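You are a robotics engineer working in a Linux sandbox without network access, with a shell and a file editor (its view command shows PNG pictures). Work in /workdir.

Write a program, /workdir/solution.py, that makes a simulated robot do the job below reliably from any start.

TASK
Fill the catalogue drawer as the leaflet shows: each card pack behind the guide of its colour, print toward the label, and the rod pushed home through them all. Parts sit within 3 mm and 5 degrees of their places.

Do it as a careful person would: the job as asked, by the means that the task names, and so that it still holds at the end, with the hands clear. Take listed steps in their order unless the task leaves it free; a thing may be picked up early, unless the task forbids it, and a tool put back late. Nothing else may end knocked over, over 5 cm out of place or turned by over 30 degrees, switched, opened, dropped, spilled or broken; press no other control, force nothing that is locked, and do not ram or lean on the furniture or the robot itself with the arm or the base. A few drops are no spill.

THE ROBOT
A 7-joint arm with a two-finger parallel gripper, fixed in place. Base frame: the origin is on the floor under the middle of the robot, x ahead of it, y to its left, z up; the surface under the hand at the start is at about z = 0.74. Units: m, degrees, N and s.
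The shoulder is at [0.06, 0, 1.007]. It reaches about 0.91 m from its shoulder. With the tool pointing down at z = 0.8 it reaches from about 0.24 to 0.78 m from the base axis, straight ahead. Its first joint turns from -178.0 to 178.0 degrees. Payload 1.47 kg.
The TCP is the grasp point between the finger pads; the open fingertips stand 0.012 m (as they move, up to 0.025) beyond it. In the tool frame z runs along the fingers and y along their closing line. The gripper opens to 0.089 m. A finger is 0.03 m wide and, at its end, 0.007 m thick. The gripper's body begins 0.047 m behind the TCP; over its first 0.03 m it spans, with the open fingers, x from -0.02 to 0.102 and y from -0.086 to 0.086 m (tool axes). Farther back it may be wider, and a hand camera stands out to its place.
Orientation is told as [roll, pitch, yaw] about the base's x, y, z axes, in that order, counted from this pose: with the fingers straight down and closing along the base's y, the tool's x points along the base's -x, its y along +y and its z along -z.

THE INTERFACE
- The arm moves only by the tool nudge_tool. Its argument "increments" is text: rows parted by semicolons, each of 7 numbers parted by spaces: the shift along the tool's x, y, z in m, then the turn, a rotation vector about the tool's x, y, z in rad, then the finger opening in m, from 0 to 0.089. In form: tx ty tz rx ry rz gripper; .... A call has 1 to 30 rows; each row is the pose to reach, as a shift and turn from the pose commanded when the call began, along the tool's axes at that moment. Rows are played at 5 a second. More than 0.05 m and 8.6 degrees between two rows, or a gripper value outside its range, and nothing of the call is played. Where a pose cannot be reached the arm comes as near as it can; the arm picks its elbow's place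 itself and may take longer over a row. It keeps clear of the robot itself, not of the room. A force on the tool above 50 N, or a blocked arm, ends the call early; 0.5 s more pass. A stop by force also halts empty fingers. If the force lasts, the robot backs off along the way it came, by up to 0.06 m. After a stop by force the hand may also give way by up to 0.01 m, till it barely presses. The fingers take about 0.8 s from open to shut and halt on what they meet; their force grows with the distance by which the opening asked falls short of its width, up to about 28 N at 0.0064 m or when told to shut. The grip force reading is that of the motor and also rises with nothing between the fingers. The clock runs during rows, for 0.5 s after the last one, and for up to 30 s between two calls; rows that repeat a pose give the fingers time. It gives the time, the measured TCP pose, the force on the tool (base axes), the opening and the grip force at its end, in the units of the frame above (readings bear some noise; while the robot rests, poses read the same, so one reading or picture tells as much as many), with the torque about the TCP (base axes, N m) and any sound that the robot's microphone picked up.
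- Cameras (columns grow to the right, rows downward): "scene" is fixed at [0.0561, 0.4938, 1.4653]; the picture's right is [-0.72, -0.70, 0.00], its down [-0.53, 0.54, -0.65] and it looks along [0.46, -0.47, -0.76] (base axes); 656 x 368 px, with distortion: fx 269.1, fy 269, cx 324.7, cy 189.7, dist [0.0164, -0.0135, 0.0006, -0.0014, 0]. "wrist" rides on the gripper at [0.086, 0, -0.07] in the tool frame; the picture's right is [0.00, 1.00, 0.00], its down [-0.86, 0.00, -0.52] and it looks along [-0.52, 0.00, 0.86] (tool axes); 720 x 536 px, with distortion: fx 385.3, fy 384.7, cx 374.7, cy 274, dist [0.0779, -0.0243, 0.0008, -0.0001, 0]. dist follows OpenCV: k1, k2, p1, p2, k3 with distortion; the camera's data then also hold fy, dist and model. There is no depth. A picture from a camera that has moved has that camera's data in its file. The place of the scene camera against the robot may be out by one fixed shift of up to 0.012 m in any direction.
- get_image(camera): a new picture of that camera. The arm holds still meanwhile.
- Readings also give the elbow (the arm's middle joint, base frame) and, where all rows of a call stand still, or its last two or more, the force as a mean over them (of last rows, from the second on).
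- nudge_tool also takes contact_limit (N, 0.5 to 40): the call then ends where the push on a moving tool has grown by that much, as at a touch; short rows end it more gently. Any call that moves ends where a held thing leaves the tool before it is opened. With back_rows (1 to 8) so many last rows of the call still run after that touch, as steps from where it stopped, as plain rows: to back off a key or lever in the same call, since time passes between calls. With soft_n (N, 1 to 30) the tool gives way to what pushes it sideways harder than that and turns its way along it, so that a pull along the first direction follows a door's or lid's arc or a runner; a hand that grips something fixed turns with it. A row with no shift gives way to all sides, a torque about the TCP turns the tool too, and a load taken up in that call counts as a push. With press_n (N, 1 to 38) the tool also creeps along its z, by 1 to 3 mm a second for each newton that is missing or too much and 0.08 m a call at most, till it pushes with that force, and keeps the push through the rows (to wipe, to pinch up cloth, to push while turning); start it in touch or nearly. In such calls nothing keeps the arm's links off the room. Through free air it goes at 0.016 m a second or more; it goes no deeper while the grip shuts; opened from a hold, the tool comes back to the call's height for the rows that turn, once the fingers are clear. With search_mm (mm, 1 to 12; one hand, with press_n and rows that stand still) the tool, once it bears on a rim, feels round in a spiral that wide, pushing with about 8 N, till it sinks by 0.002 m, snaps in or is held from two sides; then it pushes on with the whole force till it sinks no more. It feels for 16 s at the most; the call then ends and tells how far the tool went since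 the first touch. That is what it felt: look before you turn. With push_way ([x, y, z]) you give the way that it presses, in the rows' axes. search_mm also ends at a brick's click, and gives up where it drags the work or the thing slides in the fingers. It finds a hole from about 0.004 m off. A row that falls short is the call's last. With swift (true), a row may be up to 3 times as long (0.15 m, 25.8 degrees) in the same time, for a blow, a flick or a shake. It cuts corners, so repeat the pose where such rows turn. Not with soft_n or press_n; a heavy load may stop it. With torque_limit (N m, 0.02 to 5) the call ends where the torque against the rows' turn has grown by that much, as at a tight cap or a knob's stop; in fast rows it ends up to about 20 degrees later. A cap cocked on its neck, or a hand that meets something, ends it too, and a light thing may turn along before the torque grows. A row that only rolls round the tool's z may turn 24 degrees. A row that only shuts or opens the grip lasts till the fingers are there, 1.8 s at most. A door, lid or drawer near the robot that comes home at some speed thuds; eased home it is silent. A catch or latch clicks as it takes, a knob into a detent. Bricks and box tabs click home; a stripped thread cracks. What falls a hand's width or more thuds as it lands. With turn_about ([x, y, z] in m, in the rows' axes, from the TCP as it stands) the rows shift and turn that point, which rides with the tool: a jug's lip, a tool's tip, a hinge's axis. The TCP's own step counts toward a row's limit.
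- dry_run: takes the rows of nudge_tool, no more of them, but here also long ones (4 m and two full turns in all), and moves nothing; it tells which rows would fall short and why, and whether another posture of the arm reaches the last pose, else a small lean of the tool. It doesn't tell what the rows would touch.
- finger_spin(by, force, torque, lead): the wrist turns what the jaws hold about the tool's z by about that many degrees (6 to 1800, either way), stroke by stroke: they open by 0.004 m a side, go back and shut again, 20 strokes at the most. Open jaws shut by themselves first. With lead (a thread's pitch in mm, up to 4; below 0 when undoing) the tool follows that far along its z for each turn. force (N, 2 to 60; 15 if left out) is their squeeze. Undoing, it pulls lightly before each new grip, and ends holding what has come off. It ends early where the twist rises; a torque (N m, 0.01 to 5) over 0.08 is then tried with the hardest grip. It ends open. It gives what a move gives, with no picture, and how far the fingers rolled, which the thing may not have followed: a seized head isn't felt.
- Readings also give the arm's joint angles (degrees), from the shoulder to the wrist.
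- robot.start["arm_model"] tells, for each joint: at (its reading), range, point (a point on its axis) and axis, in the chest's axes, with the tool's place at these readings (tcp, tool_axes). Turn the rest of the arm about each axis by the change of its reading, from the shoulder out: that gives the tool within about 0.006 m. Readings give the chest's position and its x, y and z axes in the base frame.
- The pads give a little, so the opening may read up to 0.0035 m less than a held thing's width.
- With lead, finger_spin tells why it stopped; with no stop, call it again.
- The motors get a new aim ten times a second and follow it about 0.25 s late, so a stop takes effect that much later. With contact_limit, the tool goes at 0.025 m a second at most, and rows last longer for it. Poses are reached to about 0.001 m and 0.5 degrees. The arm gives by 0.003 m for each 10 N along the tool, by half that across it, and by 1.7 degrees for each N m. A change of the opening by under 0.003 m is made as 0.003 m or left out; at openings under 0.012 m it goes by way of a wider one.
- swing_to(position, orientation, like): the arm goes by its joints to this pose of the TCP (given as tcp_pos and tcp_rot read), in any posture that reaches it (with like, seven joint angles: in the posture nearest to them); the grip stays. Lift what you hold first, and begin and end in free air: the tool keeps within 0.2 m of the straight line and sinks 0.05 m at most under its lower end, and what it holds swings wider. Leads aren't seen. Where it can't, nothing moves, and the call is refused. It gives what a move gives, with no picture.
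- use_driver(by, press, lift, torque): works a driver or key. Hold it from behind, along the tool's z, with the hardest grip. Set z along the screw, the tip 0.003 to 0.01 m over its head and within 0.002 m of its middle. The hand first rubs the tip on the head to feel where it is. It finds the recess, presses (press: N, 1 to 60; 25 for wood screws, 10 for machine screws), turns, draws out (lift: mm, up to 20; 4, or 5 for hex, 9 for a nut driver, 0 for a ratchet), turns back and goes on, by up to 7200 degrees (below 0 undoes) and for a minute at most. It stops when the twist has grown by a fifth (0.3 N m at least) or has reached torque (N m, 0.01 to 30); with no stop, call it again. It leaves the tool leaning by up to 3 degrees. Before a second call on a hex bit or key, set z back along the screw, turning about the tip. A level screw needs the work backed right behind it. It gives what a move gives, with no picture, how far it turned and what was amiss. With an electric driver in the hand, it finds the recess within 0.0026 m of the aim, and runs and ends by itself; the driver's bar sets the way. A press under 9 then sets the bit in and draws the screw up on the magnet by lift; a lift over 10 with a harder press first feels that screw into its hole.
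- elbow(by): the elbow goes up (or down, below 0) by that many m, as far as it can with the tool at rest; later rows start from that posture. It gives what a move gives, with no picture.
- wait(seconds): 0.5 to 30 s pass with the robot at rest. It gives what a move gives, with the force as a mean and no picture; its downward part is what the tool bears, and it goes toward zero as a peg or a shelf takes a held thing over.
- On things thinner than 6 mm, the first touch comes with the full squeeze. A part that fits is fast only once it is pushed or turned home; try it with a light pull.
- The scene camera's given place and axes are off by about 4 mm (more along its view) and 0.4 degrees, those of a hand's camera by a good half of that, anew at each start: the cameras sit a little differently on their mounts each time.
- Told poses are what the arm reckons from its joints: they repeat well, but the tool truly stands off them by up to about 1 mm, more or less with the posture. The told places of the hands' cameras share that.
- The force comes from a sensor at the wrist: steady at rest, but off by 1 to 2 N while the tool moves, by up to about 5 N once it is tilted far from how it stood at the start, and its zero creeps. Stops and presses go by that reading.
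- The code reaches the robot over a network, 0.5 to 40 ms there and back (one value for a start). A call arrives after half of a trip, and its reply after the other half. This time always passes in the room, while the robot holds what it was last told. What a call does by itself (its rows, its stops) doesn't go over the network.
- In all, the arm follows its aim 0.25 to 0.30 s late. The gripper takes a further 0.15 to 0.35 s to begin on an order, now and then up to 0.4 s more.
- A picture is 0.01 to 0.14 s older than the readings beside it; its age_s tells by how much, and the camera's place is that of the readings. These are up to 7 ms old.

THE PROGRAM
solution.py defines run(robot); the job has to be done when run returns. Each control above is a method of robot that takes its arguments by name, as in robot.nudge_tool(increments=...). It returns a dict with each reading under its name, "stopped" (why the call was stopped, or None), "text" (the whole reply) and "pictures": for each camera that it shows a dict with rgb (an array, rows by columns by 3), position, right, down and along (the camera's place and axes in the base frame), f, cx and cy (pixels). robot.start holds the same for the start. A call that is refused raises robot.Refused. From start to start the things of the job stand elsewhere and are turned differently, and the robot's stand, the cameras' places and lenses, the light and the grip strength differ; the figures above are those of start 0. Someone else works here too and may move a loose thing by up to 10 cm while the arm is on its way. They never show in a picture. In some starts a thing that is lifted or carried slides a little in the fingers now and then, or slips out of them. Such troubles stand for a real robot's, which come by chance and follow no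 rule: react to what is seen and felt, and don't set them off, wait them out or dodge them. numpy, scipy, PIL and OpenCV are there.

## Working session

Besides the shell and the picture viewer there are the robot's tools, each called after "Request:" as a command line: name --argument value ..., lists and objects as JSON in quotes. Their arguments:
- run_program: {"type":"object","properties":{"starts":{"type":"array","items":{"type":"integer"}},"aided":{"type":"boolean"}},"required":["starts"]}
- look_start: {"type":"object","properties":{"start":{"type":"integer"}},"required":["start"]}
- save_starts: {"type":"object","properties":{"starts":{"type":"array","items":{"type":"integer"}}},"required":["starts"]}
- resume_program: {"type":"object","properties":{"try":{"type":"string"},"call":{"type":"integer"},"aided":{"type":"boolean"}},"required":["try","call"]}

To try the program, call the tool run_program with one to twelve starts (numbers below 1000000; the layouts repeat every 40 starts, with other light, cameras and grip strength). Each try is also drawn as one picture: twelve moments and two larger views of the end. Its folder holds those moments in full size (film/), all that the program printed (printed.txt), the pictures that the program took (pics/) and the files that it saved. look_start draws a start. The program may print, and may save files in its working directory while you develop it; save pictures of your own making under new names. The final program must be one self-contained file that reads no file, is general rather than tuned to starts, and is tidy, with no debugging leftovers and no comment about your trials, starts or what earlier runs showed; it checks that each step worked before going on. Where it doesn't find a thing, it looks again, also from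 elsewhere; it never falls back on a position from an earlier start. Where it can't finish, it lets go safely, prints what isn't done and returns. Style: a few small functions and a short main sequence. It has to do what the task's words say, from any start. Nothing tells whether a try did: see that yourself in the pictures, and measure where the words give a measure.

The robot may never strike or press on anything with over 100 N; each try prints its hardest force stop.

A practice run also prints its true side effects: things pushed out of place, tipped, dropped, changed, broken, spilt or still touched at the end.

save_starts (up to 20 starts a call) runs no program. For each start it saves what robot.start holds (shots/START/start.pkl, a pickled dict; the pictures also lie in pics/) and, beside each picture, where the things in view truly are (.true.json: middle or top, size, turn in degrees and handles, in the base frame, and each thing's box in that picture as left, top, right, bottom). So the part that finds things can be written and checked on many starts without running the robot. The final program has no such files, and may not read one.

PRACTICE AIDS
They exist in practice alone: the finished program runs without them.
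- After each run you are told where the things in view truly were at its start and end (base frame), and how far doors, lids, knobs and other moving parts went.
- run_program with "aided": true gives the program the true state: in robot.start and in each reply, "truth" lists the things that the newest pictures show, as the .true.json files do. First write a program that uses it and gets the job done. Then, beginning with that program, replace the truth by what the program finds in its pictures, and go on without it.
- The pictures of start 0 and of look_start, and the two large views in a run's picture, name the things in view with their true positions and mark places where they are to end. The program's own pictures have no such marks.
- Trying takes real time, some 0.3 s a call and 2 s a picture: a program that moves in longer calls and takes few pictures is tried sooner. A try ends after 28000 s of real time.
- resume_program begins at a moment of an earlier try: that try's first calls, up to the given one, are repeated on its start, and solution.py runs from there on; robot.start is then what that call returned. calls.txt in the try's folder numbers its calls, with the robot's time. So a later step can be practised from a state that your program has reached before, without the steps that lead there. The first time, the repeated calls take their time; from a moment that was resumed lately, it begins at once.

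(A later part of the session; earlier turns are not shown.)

```bash
cd /workdir/src; cat b_find.py c_arm.py d_job.py
```

```text
from a_core import *


def edge_field(view, pixels):
    """The strength and direction of edges, as complex numbers with twice the angle of the edge's normal."""
    image = view.sample(pixels, cv2.GaussianBlur(view.rgb, (0, 0), 1))
    slope = (cv2.Sobel(image, -1, 1, 0) + 1j * cv2.Sobel(image, -1, 0, 1)) / 8
    field = (slope ** 2).sum(-1)
    return field / (np.abs(field) + 0.025 ** 2)


def whiteness(view, pixels):
    darkest = view.rgb.min(2)
    return np.clip(5 * (view.sample(pixels, darkest) / np.median(darkest) - 1.1), 0, 1)


def top_view(views, height, feature):
    """A feature of the pictures, laid on the level plane at a height and averaged over the views."""
    total, count = 0, 0.5
    points = np.dstack([GRID, np.full(GRID.shape[:2], TABLE + height)])
    for view in views:
        pixels = view.project(points)
        seen = cv2.erode(view.sample(pixels, view.free), np.ones((3, 3)))
        total, count = total + seen * feature(view, pixels), count + seen
    return total / count


def best_place(layers, allowed, yaws=range(0, 360, 3)):
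    """The pose on the table at which the layers, each (map, points, weights, order of the angle), agree best."""
    best, place = -np.inf, None
    spectra = [fft.fft2(np.complex64(layer[0])) for layer in layers]
    for yaw in yaws:
        product = 0
        for spectrum, (_, points, weights, order) in zip(spectra, layers):
            kernel = np.zeros(allowed.shape, np.complex64)
            columns, rows = np.rint(apply(pose(yaw=yaw), points)[:, :2] / CELL).astype(int).T
            np.add.at(kernel, (rows, columns), weights * np.exp(1j * order * np.radians(yaw)))
            product = product + spectrum * fft.fft2(kernel).conj()
        score = np.where(allowed, fft.ifft2(product).real, -np.inf)
        peak = np.unravel_index(np.argmax(score), score.shape)
        if score[peak] > best:
            best, place = score[peak], pose(*GRID[peak], TABLE, yaw=yaw)
    return place


def search(thing, views, things, *where):
    """Finds a thing, with what it carries, by its level edges."""
    points, directions = thing.edges(things)
    heights = np.where(np.abs(directions[:, 2]) < 0.5, 4 * np.round(points[:, 2] / 4), 0)
    levels = [heights == h for h in np.unique(heights) if h > 7 and np.sum(heights == h) > 40]
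    weights = -(directions[:, 0] + 1j * directions[:, 1]) ** 2 / np.sum(levels)
    layers = [(top_view(views, points[on, 2].mean(), edge_field), points[on], weights[on], 2) for on in levels]
    thing.move_to(best_place(layers, *where))
    fit(thing, views, things, ON_TABLE, reaches=(8, 6, 4))
    return best_fit(thing, views, things)


def near(place, radius):
    return np.linalg.norm(GRID - place[:2, 3], axis=2) < radius


def find_leaflet(views, allowed):
    points = cloud(range(-228, 229, 4), range(-16, 32, 4), 0)
    paper = (np.abs(points[:, 0]) < 210) & (points[:, 1] >= 0)
    weights = np.where(paper, 1 / paper.sum(), -1 / (~paper).sum())
    return best_place([(top_view(views, 10, whiteness), points, weights, 0)], allowed)


def colour_of(part, views, things):
    box = part.boxes[0]
    across, heights = ((-1.2, 1.2), (64, 68, 72)) if box[1] < 2 else ((-3, 0, 3), box[5] + 0.1)
    points = apply(part.pose, cloud(across, range(-56, 57, 8), heights))
    samples = [view.sample(view.project(points))[view.sees(points, things)] for view in views]
    return np.median(np.vstack([np.ones(3), *samples]), axis=0)


def print_contrast(pack, side, views, things):
    """How strongly a title stands out on one face of a pack, in each view that shows the face well."""
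    patch = lattice(12.2 * side, side * np.arange(-54, -10), np.arange(53, 74))[0]
    points, contrasts = apply(pack.pose, patch), []
    for view in views:
        eye = apply(inv(pack.pose), view.pose[:3, 3]) - (0, 0, 60)
        if side * eye[0] > 0.3 * np.linalg.norm(eye) and view.sees(points.reshape(-1, 3), things).all():
            face = view.sample(view.project(points)).mean(2)
            ink = (face[:, :4].max(1) + face[:, -4:].max(1)) / 2 - face[:, 6:-6].mean(1)
            contrasts.append(ink.mean() / face.mean())
    return contrasts


def name_parts(parts, views, things, palette):
    """Gives each part the name and shape that go with its colour. Returns the worst colour error."""
    colours = [colour_of(part, views, things) for part in parts]
    ratios = np.log(colours)[:, None] - np.log(list(palette.values()))
    ratios -= ratios.mean((0, 1))
    errors = np.linalg.norm(ratios - 0.7 * ratios.mean(2, keepdims=True), axis=2)
    rows, columns = linear_sum_assignment(errors)
    for part, colour, column in zip(parts, colours, columns):
        part.name, part.colour = list(palette)[column], colour
        if part.name == 'follower':
            part.boxes = FOLLOWER
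    return errors[rows, columns].max()


def turn_round(parts):
    for part in parts:
        part.place = part.place @ pose(yaw=180)


def face_packs(stand, views, things):
    """Turns the parts of a pack stand so that their x axes point out of the printed faces."""
    packs = [part for part in stand.load(things) if part.name != 'follower']
    front, back = (np.median([c for pack in packs for c in print_contrast(pack, side, views, things)] or [0.02])
                   for side in (1, -1))
    log('print', round(front, 3), round(back, 3))  # dbg
    if back > front:
        turn_round(stand.load(things))


def tab_shows(guide, turn, views, things):
    """The share of a tab's upper edge that the views show, with the guide turned by so much."""
    rim = Thing('tab', [(*guide.boxes[1][:4], 93.5, 94)], guide.pose @ pose(yaw=turn))
    return fit(rim, views, [thing for thing in things if thing is not guide], (1, 0, 0, 0, 0, 0), (3, 2))


def face_guides(stand, views, things):
    """Adds the tabs, and turns the guides so that their tabs are on the sides that the leaflet shows."""
    guides = stand.load(things)
    for guide in guides:
        middle = TABS[guide.name.split()[0]]
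        guide.boxes = GUIDE + [(-1, 1, middle - 22.5, middle + 22.5, 75, 94)]
    if sum(tab_shows(guide, 180, views, []) - tab_shows(guide, 0, views, []) for guide in guides) > 0:
        turn_round(guides)
from b_find import *


# ---------------------------------------------------------------- the arm

class Failed(Exception):
    """A step that didn't work."""


class Dropped(Failed):
    """What the fingers held has left them."""


def fingertips(x, y, z, heading, lean):
    """The tool's pose with the fingertips at a point, the camera toward the heading, and the fingers leaning that way."""
    return pose(x, y, z, 0, 180 + lean, 180 + heading) @ pose(z=-25)


def heading_of(tool):
    """The tool's heading, counted so that the last joint stays within its range."""
    return azimuth(tool) + wrap(np.degrees(np.arctan2(tool[0, 1], -tool[1, 1])) - azimuth(tool))


def between(start, end, step):
    """Poses along the straight way from one pose of the tool to another."""
    first, last = heading_of(start), heading_of(end)
    rest = [turn_of(pose(yaw=-h) @ p) for h, p in ((first, start), (last, end))]
    turn, shift = (rest[1] * rest[0].inv()).as_rotvec(), (end - start)[:3, 3]
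    count = int(max(np.linalg.norm(shift) / step, (abs(last - first) + np.degrees(np.linalg.norm(turn))) / 8)) + 1
    path = []
    for share in np.arange(1, count + 1) / count:
        path.append(pose(*start[:3, 3] + share * shift, yaw=first + share * (last - first)))
        path[-1][:3, :3] = path[-1][:3, :3] @ (Rotation.from_rotvec(share * turn) * rest[0]).as_matrix()
    return path


def raised(tool, height):
    """The same pose, lifted until the fingertips are at least that high over the table."""
    return pose(z=max(TABLE + height - apply(tool, (0, 0, 25))[2], 0)) @ tool


def backed(tool, distance):
    """The same pose, drawn back upward in the plane between the fingers."""
    up = (0, 0, 1) - tool[2, 1] * tool[:3, 1]
    return pose(*distance * up / np.linalg.norm(up)) @ tool


class Arm:
    def __init__(self, robot):
        self.robot, self.state, self.mount = robot, robot.start, np.zeros(6)
        self.aim, self.opening, self.held = self.pose, 89.0, 0.0
        self.model = {key: np.array(value, float) for key, value in robot.start['arm_model'].items()}

    @property
    def pose(self):
        return pose(*1000 * np.array(self.state['tcp_pos']), *self.state['tcp_rot']) @ pose(pitch=180)

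    @property
    def width(self):
        return 1000 * self.state['width']

    def forward(self, angles):
        """The tool's place and axes at these joint angles, and a point and the axis of each joint."""
        turns = Rotation.from_rotvec(self.model['axis'] * (angles - self.model['at'])[:, None], degrees=True)
        turn, shift, points, axes = np.eye(3), np.array(self.state['chest position']), [], []
        for joint, point, axis in zip(turns.as_matrix(), self.model['point'], self.model['axis']):
            points.append(turn @ point + shift)
            axes.append(turn @ axis)
            turn, shift = turn @ joint, shift + turn @ (point - joint @ point)
        return turn @ self.model['tcp'] + shift, turn @ self.model['tool_axes'].T, np.array(points), np.array(axes)

    def posture(self, tool):
        """Joint angles for a pose of the tool, with the elbow up and a little reach to spare; None if there are none."""
        goal = apply(pose(yaw=azimuth(tool)), (8, 0, 0)) + tool[:3, 3]
        angles = np.array([azimuth(tool), 10, 0, 110, 0, 70, azimuth(tool) - heading_of(tool)])
        for _ in range(30):
            place, turn, points, axes = self.forward(angles)
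            error = np.r_[goal / 1000 - place, 0.3 * Rotation.from_matrix(tool[:3, :3] @ turn.T).as_rotvec()]
            if np.linalg.norm(error) < 0.001:
                return angles
            jacobian = np.vstack([np.cross(axes, place - points).T, 0.3 * axes.T]) * (1, 1, 0, 1, 1, 1, 1)
            change = np.degrees(jacobian.T @ np.linalg.solve(jacobian @ jacobian.T + 1e-4 * np.eye(6), error))
            angles = np.clip(angles + change * min(1, 25 / np.abs(change).max()), *(self.model['range'] + (7, -7)).T)
        return None

    def reaches(self, *tools):
        return all(self.posture(tool) is not None for tool in tools)

    def play(self, path, **options):
        """Follows a list of poses. Returns False if the arm was stopped or fell short."""
        for first in range(0, len(path), 30):
            steps = [inv(self.aim) @ tool for tool in path[first:first + 30]]
            rows = [(*step[:3, 3] / 1000, *turn_of(step).as_rotvec(), self.opening / 1000) for step in steps]
            self.state = self.robot.nudge_tool(
                increments=';'.join(' '.join(f'{value:.6f}' for value in row) for row in rows), **options)
            self.aim = self.aim @ steps[-1]
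            if self.held and self.width < (self.held + self.opening) / 2:
                log('DROPPED', str(self.state['stopped'])[:18], self.pose[:3, 3], self.state['time_s'], self.state['text'].splitlines()[-2][:14])  # dbg
                self.aim, self.held = self.pose, 0.0
                raise Dropped('a part slipped out of the fingers')
            if self.state['stopped'] or apart(self.aim, self.pose) > 8:
                log('  stop', str(self.state['stopped'])[11:34], (self.aim - self.pose)[:3, 3], self.state['force'])  # dbg
                self.aim = self.pose
                return False
        return True

    def move(self, *goals, step=40, **options):
        legs = zip((self.aim,) + goals, goals)
        return self.play([tool for start, end in legs for tool in between(start, end, step)], **options)

    def lifted(self, tool, height):
        """The same pose lifted to a height, or nearly so at the end of the arm's reach."""
        options = [raised(tool, z) for z in range(height, min(height, CARRY) - 25, -12)]
        return next(filter(self.reaches, options), options[0])

    def travel(self, goal, height=CARRY):
        """Goes to a pose in free air by way of a safe height, and brings the elbow up again if it has strayed."""
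        above = self.lifted(goal, height)
        arrived = self.move(self.lifted(self.aim, height), above)
        like = self.posture(above)
        if like is not None and (not arrived or abs(self.state['joint angles'][2]) > 20):
            log('  swing', arrived, self.state['joint angles'], like)  # dbg
            with contextlib.suppress(self.robot.Refused):
                self.state = self.robot.swing_to(position=(above[:3, 3] / 1000).tolist(), like=like.tolist(),
                                                 orientation=angles_of(above @ pose(pitch=180)).tolist())
                self.aim = above
        if not self.move(goal):
            raise Failed('the arm could not get there')
        drift = (self.pose - self.aim)[:3, 3]
        if np.linalg.norm(drift) > 1.2:
            self.aim = pose(*0.7 * drift) @ self.aim

    def grip(self, opening):
        self.opening, self.held = opening, 0.0
        self.play([self.aim] * 3)
        self.held = self.width if self.width > opening + 1 else 0.0

    def take(self, thing, grip, width):
        """Shuts the fingers at a grip on a thing, lightly if on its edges. Tells whether they hold its width."""
        self.grip(width - 3 if width > 70 else 0)
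        log('   gripped', round(self.width, 1), self.state['gripper_force'], self.state['force'])  # dbg
        if not self.held or abs(self.width - width) > 1.5 + width / 30:
            return False
        error = inv(self.pose) @ thing.pose @ grip
        thing.carrier, thing.place = self, pose(error[0, 3], 0, error[2, 3], pitch=angles_of(error)[1]) @ inv(grip)
        return True

    def picture(self):
        self.count = getattr(self, 'count', 0) + 1  # dbg
        return View(self.robot.get_image(camera='wrist')['pictures']['wrist'], self.mount, self.width)

    def look(self, point, heading=None, distance=330, slant=0):
        """Takes a picture of a point from above, or at a slant from the side of the heading."""
        heading = azimuth(pose(*point)) if heading is None else heading
        for lean in sorted((28, 20, 10, 0, 40, 50), key=lambda lean: abs(24 - slant - lean)):
            camera = pose(*point, 0, 180 + lean, 180 + heading) @ pose(0, 0, 0, *CAMERA[3:]) @ pose(z=-distance)
            if self.reaches(camera @ inv(pose(*CAMERA))):
                self.opening = self.opening if self.held else 89.0
                self.travel(camera @ inv(pose(*CAMERA)), SWING)
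                return [self.picture()]
        return []
from c_arm import *

# The hand's body in the tool's frame, and the lengths of a finger with its thickness there.
HAND = [(-20, 20, -70, 70, -77, -47), (20, 104, -45, 45, -90, -47), (-48, 48, -48, 48, -295, -100)]
FINGER = {(8, 25): 7, (-22, 8): 14, (-32, -22): 17.5, (-42, -32): 24.5, (-64, -42): 42}


def shortening(opening):
    """How much the fingers draw back as they open."""
    return np.interp(opening, (40, 60, 75, 89), (0, 3.6, 7.7, 13))


def clear(tool, opening, things, but=None):
    """Tells whether the hand is clear of the table and the things at this pose."""
    fingers = [(-15, 15, *sorted((side * opening / 2, side * (opening / 2 + thickness))), *length - shortening(opening))
               for side in (-1, 1) for length, thickness in FINGER.items()]
    close = [thing for thing in things if apart(thing.pose, tool) < 450]
    return lowest(HAND, tool) > TABLE + 10 and lowest(fingers, tool) > TABLE and not any(
        thing is not but and thing.meets(fingers, tool, 1.5) or thing.meets(HAND, tool, 5) for thing in close)


# ---------------------------------------------------------------- finding things

class Desk:
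    """What is known about the things on the table."""

    def __init__(self):
        self.drawer = Thing('drawer', DRAWER, pose(), faint=RIBS_AND_PULL)
        self.rest = Thing('rod rest', REST, pose())
        self.rod = Thing('rod', ROD, pose(z=32), self.rest)
        self.leaflet = Thing('leaflet', LEAFLET, pose())
        self.stands, self.things = [], [self.drawer, self.rest, self.rod]
        for name, base, part, count, pitch in [('guide stand', GUIDE_STAND, GUIDE, 7, 36)] + \
                2 * [('pack stand', PACK_STAND, PACK, 4, 56)]:
            stand = Thing(name, base, pose())
            self.stands.append(stand)
            self.things += [stand] + [Thing('part', part, pose(pitch * (slot - (count - 1) / 2), 0, 6), stand)
                                      for slot in range(count)]

    def part(self, name):
        return next(thing for thing in self.things if thing.name == name)

    def without(self, part):
        return [thing for thing in self.things if thing is not part]

    def depth_on_table(self, point):
        """How far a point lies within the area that the things span, which is sure to be table."""
        corners = np.vstack([apply(thing.pose, outline(thing.boxes[:1])[0])
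                             for thing in (self.drawer, self.rest, self.leaflet, *self.stands)])
        return cv2.pointPolygonTest(cv2.convexHull(np.float32(corners[:, :2])), point[:2].tolist(), True)


def sweep(arm, azimuths, radius):
    if azimuth(arm.pose) > np.mean(azimuths):
        azimuths = azimuths[::-1]
    return [view for angle in azimuths
            for view in arm.look(apply(pose(yaw=angle), (radius, 0, TABLE)), distance=520)]


def close_views(arm, thing):
    """Pictures of a thing from both its ends, and for the drawer with the hand turned both ways."""
    if thing.name == 'rod rest':
        return arm.look(apply(thing.pose, (-120, 0, 30)))
    views = []
    for side in (-1, 1):
        point = apply(thing.pose, (side * {'pack stand': 110, 'guide stand': 70}.get(thing.name, 0), 0, 60))
        views += arm.look(point, azimuth(thing.pose) + side * 65 * (thing.name == 'drawer'), distance=300)
    return views


def survey(arm, views):
    """Finds everything in the views and in closer ones. Returns None if something isn't found."""
    desk, free = Desk(), np.ones(GRID.shape[:2], bool)
    for thing in [desk.drawer, *desk.stands, desk.rest]:
        family = [thing] + thing.load(desk.things)
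        search(thing, views, family, free & near(desk.drawer.pose, 450) if thing is desk.rest else free)
        close = close_views(arm, thing)
        views += close
        search(thing, views, family, free & near(thing.pose, 150 if thing is not desk.rest else 300))
        best_fit(thing, views, family, reaches=(8, 6, 4, 3, 2, 2), calibrate=thing is desk.drawer)
        quality = best_fit(thing, close, family) if close else 0
        log(thing.name, round(quality, 2), thing.pose[:2, 3], round(yaw_of(thing.pose), 1), arm.mount)  # dbg
        if quality < 0.4:
            return None
        free &= ~near(thing.pose, 100)
    guide_stand, *pack_stands = desk.stands
    worst = max(name_parts(guide_stand.load(desk.things), views, desk.things, GUIDES),
                name_parts([p for stand in pack_stands for p in stand.load(desk.things)], views, desk.things, PACKS))
    log('colours', worst, [t.name for t in desk.things if t.carrier])  # dbg
    if worst > 0.25:
        return None
    face_guides(guide_stand, views, desk.things)
    for stand in pack_stands:
        face_packs(stand, views, desk.things)
    desk.leaflet.move_to(find_leaflet(views, near(desk.drawer.pose, 380)))
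    log('leaflet', desk.leaflet.pose[:2, 3], yaw_of(desk.leaflet.pose))  # dbg
    desk.things.append(desk.leaflet)
    return desk


def find_everything(arm):
    views = [arm.picture()]
    arm.travel(fingertips(*arm.pose[:2, 3], TABLE + 330, azimuth(arm.pose), 0), height=330)
    arm.robot.elbow(by=0.2)
    for azimuths, radius in (((-50, -25, 0, 25, 50), 600), ((-85, -62, -37, -12, 12, 37, 62, 85), 680),
                             ((-75, -50, -25, 0, 25, 50, 75), 520)):
        views += sweep(arm, azimuths, radius)
        desk = survey(arm, views)
        if desk:
            return desk
        views = []
    raise Failed('the things of the job were not found')


def stands_still(arm, desk, thing, view):
    """Fits a thing on the table to a new picture. If it has been moved, finds it anew and returns False."""
    before = thing.pose
    quality = best_fit(thing, [view], desk.things)
    log('  ', thing.name, round(quality, 2), (inv(before) @ thing.pose)[:2, 3], round(yaw_of(inv(before) @ thing.pose), 1))  # dbg
    if quality > 0.48 and apart(before, thing.pose) < 4:
        return True
    thing.move_to(before)
    find_again(arm, desk, thing)
    return apart(before, thing.pose) < 2 and abs(yaw_of(inv(before) @ thing.pose)) < 1


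def search_near(thing, views, things, place):
    return search(thing, views, things, near(place, 150), yaw_of(place) + np.arange(-60, 61, 3)) if views else 0


def find_again(arm, desk, thing):
    """Looks for a thing round the place where it stood, if need be from several sides."""
    before, views = thing.pose, []
    for x, y in ((0, 0), (-90, -60), (90, -60), (0, 90)):
        views += arm.look(apply(before, (x, y, 60)), distance=360)
        quality = search_near(thing, views, desk.things, before)
        log('AGAIN', thing.name, round(quality, 2), (inv(before) @ thing.pose)[:2, 3], round(yaw_of(inv(before) @ thing.pose), 1))  # dbg
        snap('again', arm, desk)  # dbg
        if quality > 0.6 - 0.05 * len(views):
            return
    raise Failed(f'the {thing.name} was not found again')
```

```bash
cd /workdir/src; cat e_parts.py f_rod.py g_room.py
```

```text
from d_job import *


# ---------------------------------------------------------------- guides and packs

def place_of(name):
    """Where a part belongs, in the drawer's frame."""
    if name == 'follower':
        return pose(-126.5, 0, 14)
    colour, kind = name.split()
    return pose(SLOTS[list(TABS).index(colour)] - (15.2 if colour == 'white' else 16) * (kind == 'pack'), 0, 14)


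def height_for(part):
    """How high the fingertips go with a part: one that lay loose may hang down from them."""
    return SWING if part.carrier is None else CARRY


def top_at(part, y):
    return max([part.size[2]] + [box[5] for box in part.boxes if box[2] < y < box[3]])


def can_take(arm, desk, part, grip, width):
    tool = part.pose @ grip
    return tool[2, 2] < -0.15 and clear(tool, width + 4, desk.things, part) and \
        all(clear(backed(tool, distance), width + 10, desk.things) for distance in (0, 20, 45)) and \
        arm.reaches(tool, raised(backed(tool, 60), height_for(part)))


def ranked(options, effort, failures):
    """The options from easy to hard, shuffled a little after each failure so that it isn't just repeated."""
    random = np.random.default_rng(failures)
    return sorted(options, key=lambda option: effort(option) + random.uniform(0, 15 * failures))


def plan_grip(arm, desk, part):
    """The best pose of the tool on a part, and how far above its place the part has to be let go; or None."""
    (thickness, _, top), goal = part.size, desk.drawer.pose @ place_of(part.name)
    turns = {side: max(abs(heading_of(place @ fingertips(0, 0, 0, 90 * side, 0)) - azimuth(place))
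                       for place in (part.pose, goal)) for side in (1, -1)}
    options = itertools.product((1, -1), (-50, -40, -30, -20, -15, -10, 0, 10, 15, 20, 30, 40, 50),
                                (0, -3, 3, -20, 20, -38, 38, -44, 44, -50, 50))

    def effort(option):
        side, lean, y = option
        slant = 1 + (part.pose @ fingertips(0, 0, 0, 90 * side, lean))[2, 2]
        return abs(lean - 4) + abs(y) / 2 + max(turns[side] - 90, 0) / 2 + 100 * slant ** 2

    for depth, (side, lean, y) in itertools.product((36, 27, 19, 11, 2, 7, -6, -11), ranked(options, effort, part.fumbles)):
        if top - depth > min(top_at(part, y - 15), top_at(part, y + 15)) - 7:
            continue
        grip = fingertips(0, y, top - depth, 90 * side, lean)
        lifts = (z for z in range(37) if clear(pose(z=z) @ goal @ grip, thickness + 6, desk.things, part))
        if clear(pose(z=36) @ goal @ grip, thickness + 6, desk.things, part) and \
                can_take(arm, desk, part, grip, thickness) and \
                arm.reaches(goal @ grip, raised(goal @ grip, height_for(part))):
            return grip, next(lifts)
    return None


def see_in_stand(arm, desk, part, grip):
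    """Looks at a part from over its grip. Tells whether it stands in its stand."""
    for _ in range(3):
        arm.opening = 89.0
        arm.travel(raised(part.pose @ grip, CARRY))
        view = arm.picture()
        if stands_still(arm, desk, part.carrier, view):
            quality = fit(part, [view], desk.things, (1.5, 1 * ('guide' not in part.name), 0, 0, 1, 1), (4, 3, 2))
            snap(part.name, arm, desk)  # dbg
            log('   part', round(quality, 2))  # dbg
            part.move_to(pose(*apply(part.pose, (0, 0, 60))[:2], TABLE + 6, yaw=yaw_of(part.pose)))
            return quality > 0.4
    return False


def fetch(arm, part, grip, width):
    """Takes a part and draws it out. Returns False if the hand meets something or doesn't get hold of the part."""
    log(part.name, 'grip', apply(grip, (0, 0, 25)), angles_of(grip), 't', arm.state['time_s'])  # dbg
    tool, opening = part.pose @ grip, width + 10
    arm.opening = opening
    arm.travel(backed(tool, 60), height_for(part))
    arm.move(tool, step=5, contact_limit=5)
    held = apart(arm.pose, tool) < 7 and arm.take(part, grip, width)
    if not held:
        part.fumbles += 1
        arm.grip(opening)
    arm.move(backed(arm.aim, 30), step=8)
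    return held


def set_down(arm, desk, part, place):
    """Stands the held part at a place in the drawer's frame and draws the hand back."""
    tool = desk.drawer.pose @ place @ inv(part.place)
    arm.travel(arm.lifted(pose(z=35) @ tool, SWING), SWING)
    arm.move(pose(z=-4) @ tool, step=3, contact_limit=3)
    log('SET DOWN', part.name, (arm.pose - tool)[:3, 3], arm.state['force'])  # dbg
    arm.grip(arm.held + 10)
    part.carrier, part.place = None, desk.drawer.pose @ place
    arm.move(arm.aim @ pose(z=-60), step=10)


def hold_at(desk, part, x=0.0, y=0.0, z=0.0, tilt=0.0):
    """The tool's pose with the held part off its place, its foot at height z and tilted about its leading corner."""
    half, x = part.boxes[0][3], place_of(part.name)[0, 3] + x
    return desk.drawer.pose @ pose(x, y + half, z, -tilt) @ pose(y=-half) @ inv(part.place)


def offset(desk, part):
    """Where a part is, from its place."""
    return inv(desk.drawer.pose @ place_of(part.name)) @ part.pose


def see_hold(desk, part, view):
    """Fits the held part to a picture, and tells whether it fits. Only a pack's top shows how it has slid."""
    held = part.place
    if 'pack' in part.name:
        shifts = [(0, y + 1.2 * roll, 0, roll) for roll in (0, -5, 5, -10, 10) for y in (0, -6, 6)]
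        quality = best_fit(part, [view], desk.things, (1, 4, 3, 3, 0, 0.5), shifts, reaches=(12, 8, 4, 3))
        fits = quality > (0.6 if apart(held, part.place) < 2 else 0.7)
    else:
        fits = fit(part, [view], desk.things, (1.5, 0, 0, 0, 0, 0.4), reaches=(8, 5, 3, 2)) > 0.45
    log('   hand', round(quality, 2) if 'pack' in part.name else fits, (inv(held) @ part.place)[:3, 3], angles_of(inv(held) @ part.place))  # dbg
    if not fits:
        part.place = held
    return fits


def lower_guide(arm, desk, guide, bottom):
    """Sets one corner of the held guide into its groove, feels for the groove's end, and levels the guide."""
    at = functools.partial(hold_at, desk, guide)
    arm.move(at(0, -1.8, 105, 5), step=10)
    for x, touch in ((0, 1.5), (0.45, 2.5), (-0.45, 2.5)):
        if not arm.move(at(2 * x, -1.8, 68, 5), step=5, contact_limit=4):
            return
        if arm.move(at(2 * x, -1.8, 62, 5), at(x, -1.8, 58, 5), step=2, contact_limit=5) and \
                not arm.move(at(x, 4, 58, 5), step=0.8, contact_limit=touch):
            y = apply(offset(desk, guide), (0, 67, 0))[1] - 67
            log('   corner True', x, round(y, 1))  # dbg
            if abs(y) < 3 and arm.move(at(x, y + 1, 55, 4), at(x, y + 0.6, 49), step=2, contact_limit=8):
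                arm.move(at(x, y + 0.3, bottom), step=5, contact_limit=8)
                return


def lower_block(arm, desk, part, bottom):
    """Lowers the follower, or a pack past its guide's label. If it lands on a side, tries a little beside that."""
    at = functools.partial(hold_at, desk, part)
    aside, x = (0, 0, 0.8, -0.8)[part.misses % 4], 2 if part.name == 'follower' else 0.5
    arm.move(at(aside, 0, 112), step=10)
    if arm.move(at(aside, 0, 102), at(1.2, 0, 96), at(1.2, 0, 85), at(x, 0, 69), step=4, contact_limit=5):
        for y in (0, 2, -2, 4, -4):
            if arm.move(at(x, y, 68), at(x, y, 58), at(0, y, bottom), step=4, contact_limit=5):
                log('   beside', y)  # dbg
                return


def put(arm, desk, part, lift):
    """Puts the held part into its place. Returns False if it has slid in the fingers or catches."""
    for _ in range(4):
        arm.travel(raised(hold_at(desk, part), CARRY))
        view = arm.picture()
        snap(part.name, arm, desk)  # dbg
        if stands_still(arm, desk, desk.drawer, view):
            break
    if see_hold(desk, part, view) or 'pack' not in part.name:
        (lower_guide if 'guide' in part.name else lower_block)(arm, desk, part, 14.5 + lift)
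    log('   down', offset(desk, part)[:3, 3], angles_of(offset(desk, part)), arm.state['force'])  # dbg
    if offset(desk, part)[2, 3] > max(lift + 3, 25):
        return False
    arm.grip(part.size[0] + 6)
    part.carrier, part.place = desk.drawer, place_of(part.name)
    arm.move(raised(arm.aim, 125), step=15)
    return True


def put_aside(arm, desk, part):
    """Stands the held part at the drawer's front, where it can be taken anew."""
    def effort(place):
        tool = desk.drawer.pose @ place @ inv(part.place)
        return not arm.reaches(tool, pose(z=50) @ tool), place[0, 0] < 0, -tool[:2, 2] @ tool[:2, 3]

    log('CAUGHT', part.name, offset(desk, part)[2, 3].round(1))  # dbg
    part.misses += 1
    arm.move(raised(arm.aim, 140), step=8)
    set_down(arm, desk, part, min(ASKEW if 'guide' in part.name else (ON_FRONT, ON_FRONT @ pose(yaw=180)), key=effort))


def is_seated(arm, desk, part):
    """Looks at a part from the front, where its height shows."""
    place = place_of(part.name)
    arm.opening = 89.0
    arm.travel(pose(*45 * desk.drawer.pose[:3, 0]) @ raised(arm.aim, CARRY))
    view = arm.picture()
    stands_still(arm, desk, desk.drawer, view)
    quality = fit(part, [view], desk.things, (3, 2, 3, 1, 1, 1))
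    snap(part.name, arm, desk)  # dbg
    shift = offset(desk, part)
    log('   placed', round(quality, 2), shift[:3, 3], angles_of(shift))  # dbg
    seated = quality > 0.5 and apart(place, part.place) < 2.8
    part.place = place @ pose(*shift[:2, 3] * seated * ('guide' not in part.name))
    return seated


def press_down(arm, desk, part):
    """Presses on a part near both its ends with the shut fingers. Tells whether it is at its full depth then."""
    gaps = []
    for y in (-45, 45, -45):
        tools = [part.pose @ fingertips(0, y, top_at(part, y) + 15 * np.sin(np.radians(lean)), heading, lean)
                 for lean in (0, 15, 30) for heading in (90, -90)]
        tool = next((tool for tool in tools if arm.reaches(tool, raised(tool, 150))), None)
        if tool is None:
            return False
        arm.opening = 0
        arm.travel(raised(tool, 150), 150)
        arm.move(pose(z=-3) @ tool, step=3, contact_limit=6)
        gaps.append((arm.pose - tool)[2, 3])
    log('PRESSED', part.name, np.round(gaps, 1))  # dbg
    arm.move(raised(arm.aim, 150), step=15)
    return np.abs(gaps[1:]).max() < 2.5
from e_parts import *


# ---------------------------------------------------------------- the rod

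ROLLS = (0, 15, -15, 30, -30)
ON_REST = pose(4, 0, 32)


def rod_place(depth):
    """The rod's pose in the drawer's frame, with its tip that deep in the hole."""
    return pose(398 - depth, 0, 24)


def rod_grip(roll, lean):
    return pose(roll=roll) @ fingertips(-70, 0, -10, 0, lean)


def rod_push(depth, roll, lean):
    """The tool's pose in the drawer's frame, with the shut fingers at the knob."""
    return rod_place(depth) @ pose(roll=roll) @ fingertips(35.5, 0, -7, 0, np.interp(depth, (130, 240), (lean, -15)))


def plan_rod(arm, desk, yielding=(), give=32):
    """The hand's lean on the rod, and its roll about it to take it and to put it in; None if there is no way.

    The drawer is taken as filled, the stands as empty, and the yielding ones as shifted out of the way."""
    drawer = desk.drawer.pose
    stands = [Thing('stand', stand.boxes + np.array([1, -1, 1, -1, 0, 0]) * give * (stand in yielding), stand.pose)
              for stand in desk.stands]
    if any(thing.meets([(130, 440, -12, 12, 16, 16)], drawer, 9) for thing in (desk.rest, desk.leaflet, *stands)):
        return None
    things = [Thing('drawer', desk.drawer.solid + CONTENTS, drawer), desk.rest, desk.leaflet, *stands]

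    def works(*tools):
        return all(clear(tool, 20, things) for tool in tools) and arm.reaches(raised(tools[0], 130), *tools)

    for lean, roll in itertools.product((0, 20), ROLLS):
        if works(*(drawer @ rod_place(depth) @ rod_grip(roll, lean) for depth in (-25, 70, 150 - lean)),
                 drawer @ rod_push(135 - lean, roll, lean), drawer @ rod_push(272, roll, lean)):
            for first_roll in ROLLS:
                if works(desk.rod.pose @ rod_grip(first_roll, lean)):
                    return lean, first_roll, roll
    return None


def take_rod(arm, rod, grip, opening=20):
    """Takes the rod and lifts it a little. Returns False if the hand doesn't get hold of it."""
    tool = rod.pose @ grip
    arm.opening = opening
    arm.travel(raised(pose(z=35) @ tool, 130), 130)
    arm.move(backed(tool, 35), step=10)
    if arm.move(tool, step=5, contact_limit=5) and arm.take(rod, grip, 4.8):
        arm.move(pose(z=30) @ arm.aim, step=8)
        return True
    rod.fumbles += 1
    arm.grip(opening)
    return False


def insert_rod(arm, desk, lean, turn):
    """Puts the held rod so far in that it carries itself, and lets it go. Returns that depth; 0 if the rod catches."""
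    rod = desk.rod

    def at(depth, z=0.0):
        return desk.drawer.pose @ pose(z=z) @ rod_place(depth) @ pose(roll=turn) @ inv(rod.place)

    arm.travel(at(-25, 110), 130)
    if arm.move(at(-25, 30), step=12) and arm.move(at(-25), at(-8), step=4, contact_limit=4):
        if arm.move(at(20), step=2, contact_limit=4):
            arm.move(at(150 - lean), step=4, contact_limit=6)
    tip = apply(inv(desk.drawer.pose) @ rod.pose, (-272, 0, 0))
    log('   rod in', tip, arm.state['force'], arm.state['ft_torque'])  # dbg
    if 126 - tip[0] < 100:
        arm.move(at(-25), at(-25, 30), step=6)
        return 0
    arm.grip(16)
    rod.hand_over(desk.drawer)
    arm.move(raised(arm.aim, 70), step=10)
    return 126 - tip[0]


def put_back(arm, desk):
    """Lays the held rod on its rest again."""
    tool = desk.rest.pose @ ON_REST @ inv(desk.rod.place)
    arm.travel(pose(z=60) @ tool)
    arm.move(tool, step=3, contact_limit=4)
    log('ROD back', (arm.pose - tool)[2, 3].round(1))  # dbg
    arm.grip(20)
    desk.rod.carrier, desk.rod.place = desk.rest, ON_REST


def push_rod(arm, desk, depth, lean, roll):
    """Pushes on the knob until the rod is home."""
    def at(depth):
        return desk.drawer.pose @ rod_push(depth, roll, lean)

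    arm.opening = 0
    arm.move(raised(at(depth - 15), 70), step=20)
    arm.move(at(depth - 15), step=8)
    arm.move(at(150), at(240), at(266), step=4, contact_limit=8)
    arm.move(at(277), step=1, contact_limit=4)
    depth = 433.5 - apply(inv(desk.drawer.pose) @ arm.pose, (0, 0, 25))[0]
    log('   pushed', round(depth, 1), arm.state['force'])  # dbg
    arm.aim = arm.pose
    arm.move(at(depth - 20), step=8)
    arm.move(raised(arm.aim, 130), step=20)
    if depth < 270:
        raise Failed('the rod is not home')
from f_rod import *


# ---------------------------------------------------------------- making room

def handles(desk, thing):
    """Where the fingers can hold the empty drawer or a filled stand: each what they hold, their opening and pose."""
    if thing is desk.drawer:
        return [(thing, 30, fingertips(22, y, 34, heading, lean))
                for lean in (0, 15, -15) for y in (68.5, -68.5) for heading in (0, 180)]
    return [(part, part.size[0] + 14, part.place @ fingertips(0, 0, 40, heading, lean))
            for lean in (0, 15) for part in thing.load(desk.things) for heading in (90, -90)]


def drag(arm, desk, thing, goal):
    """Brings the drawer or a stand to a place nearby, and looks where it has come to stand."""
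    if not all(stands_still(arm, desk, thing, view) for view in arm.look(apply(thing.pose, (0, 0, 60)))):
        return

    def effort(handle):
        tool = thing.pose @ handle[2]
        return np.hypot(*tool[:2, 3]) + abs(heading_of(tool) - azimuth(tool)) + 3000 * tool[2, 2]

    for held, opening, grip in sorted(handles(desk, thing), key=effort):
        if clear(thing.pose @ grip, opening, desk.things, held) and \
                arm.reaches(*(raised(place @ grip, z) for z in (0, 130) for place in (thing.pose, goal))):
            break
    else:
        raise Failed(f'the {thing.name} cannot be shifted')
    log('drag', thing.name, held.name, (inv(thing.pose) @ goal)[:2, 3], round(yaw_of(inv(thing.pose) @ goal)), angles_of(grip))  # dbg
    lift = pose(z=12 * (held is thing))
    arm.opening = opening
    arm.travel(raised(thing.pose @ grip, 120))
    if arm.move(thing.pose @ grip, step=5, contact_limit=5):
        arm.grip(0)
        with contextlib.suppress(Dropped):
            if arm.held and arm.move(lift @ arm.aim, lift @ goal @ grip, goal @ grip, step=4):
                thing.move_to(goal)
        log('   dragged', arm.state['force'], arm.state['ft_torque'])  # dbg
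        arm.grip(opening)
    arm.move(raised(arm.aim, 120), step=15)
    find_again(arm, desk, thing)


def nearest_place(desk, thing, home, suits):
    """The free place for a thing, nearest to its home, that suits with a little to spare; None if there is none."""
    start = thing.pose
    others = [other for other in (desk.drawer, desk.rest, desk.rod, desk.leaflet, *desk.stands) if other is not thing]
    moves = sorted((move for move in itertools.product(range(-40, 41, 10), range(-40, 41, 10), range(-26, 27, 2))
                    if np.hypot(*move[:2]) < 43), key=lambda move: np.hypot(*move[:2]) + 2 * abs(move[2]))

    def fits(place):
        thing.move_to(place)
        good = not any(other.meets(thing.solid, place, 6) for other in others) and suits()
        thing.move_to(start)
        return good

    return next((home @ pose(x, y, yaw=turn) for x, y, turn in moves
                 if all(fits(home @ pose(x, y + error, yaw=turn)) for error in (3, -3))), None)


def arrange(arm, desk, thing, *wishes):
    """Shifts a thing a little, if need be, so that the first of the wishes holds that can be met."""
    home, slack = thing.pose, np.eye(4)
    for _ in range(5):
        for suits in wishes:
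            if suits():
                return
            goal = nearest_place(desk, thing, home, suits)
            if goal is not None:
                drag(arm, desk, thing, goal @ slack)
                slack = inv(thing.pose) @ goal @ slack if apart(thing.pose, goal @ slack) < 10 else np.eye(4)
                break
        else:
            break
    raise Failed(f'there is no good place for the {thing.name}')


def make_room(arm, desk):
    """Sees to it that all parts and their places are within reach, and that the rod has a free way."""
    def within_reach(places, lean):
        grips = [fingertips(0, -lean * side, 50, 90 * side, lean) for side in (1, -1)]
        return any(arm.reaches(*(raised(place @ grip, CARRY) for place in places)) for grip in grips)

    def drawer_suits(yielding):
        return lambda: plan_rod(arm, desk, yielding) and all(
            within_reach([desk.drawer.pose @ place_of(name)], 10) for name in ('follower', 'red guide'))

    def stand_suits(stand, yielding):
        return lambda: plan_rod(arm, desk, yielding) and all(
            any(within_reach([part.pose, desk.drawer.pose @ place_of(part.name)], lean) for lean in (10, 0, 20, 30))
            for part in stand.load(desk.things))

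    arrange(arm, desk, desk.drawer, drawer_suits(()), drawer_suits(desk.stands))
    for number, stand in enumerate(desk.stands):
        arrange(arm, desk, stand, stand_suits(stand, desk.stands[number + 1:]))


def push_aside(arm, desk):
    """Pushes the emptied stand that is nearest to the rod's way a little farther from it."""
    drawer, corners = desk.drawer.pose, []
    for stand in desk.stands:
        frame = inv(drawer) @ stand.pose
        side = np.sign(frame[1, 3])
        corners += [(side * y, side, x, stand) for x, y, _ in apply(frame, outline(stand.boxes)[0]) if 190 < x < 470]
    if not corners:
        raise Failed('the rod has no free way in')
    distance, side, x, stand = min(corners, key=lambda corner: corner[0])
    start, end = (drawer @ fingertips(x, side * (distance + y), 10, 0, -10) for y in (-22, 3))
    log('PUSH ASIDE', stand.name, distance, x)  # dbg
    if distance > 45 or not clear(start, 0, desk.things):
        raise Failed('the rod has no free way in')
    arm.opening = 0
    arm.travel(raised(start, 60))
    if arm.move(start, step=5, contact_limit=4):
        arm.move(end, step=3, contact_limit=12)
    arm.move(start, raised(start, 130), step=10)
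    find_again(arm, desk, stand)
```

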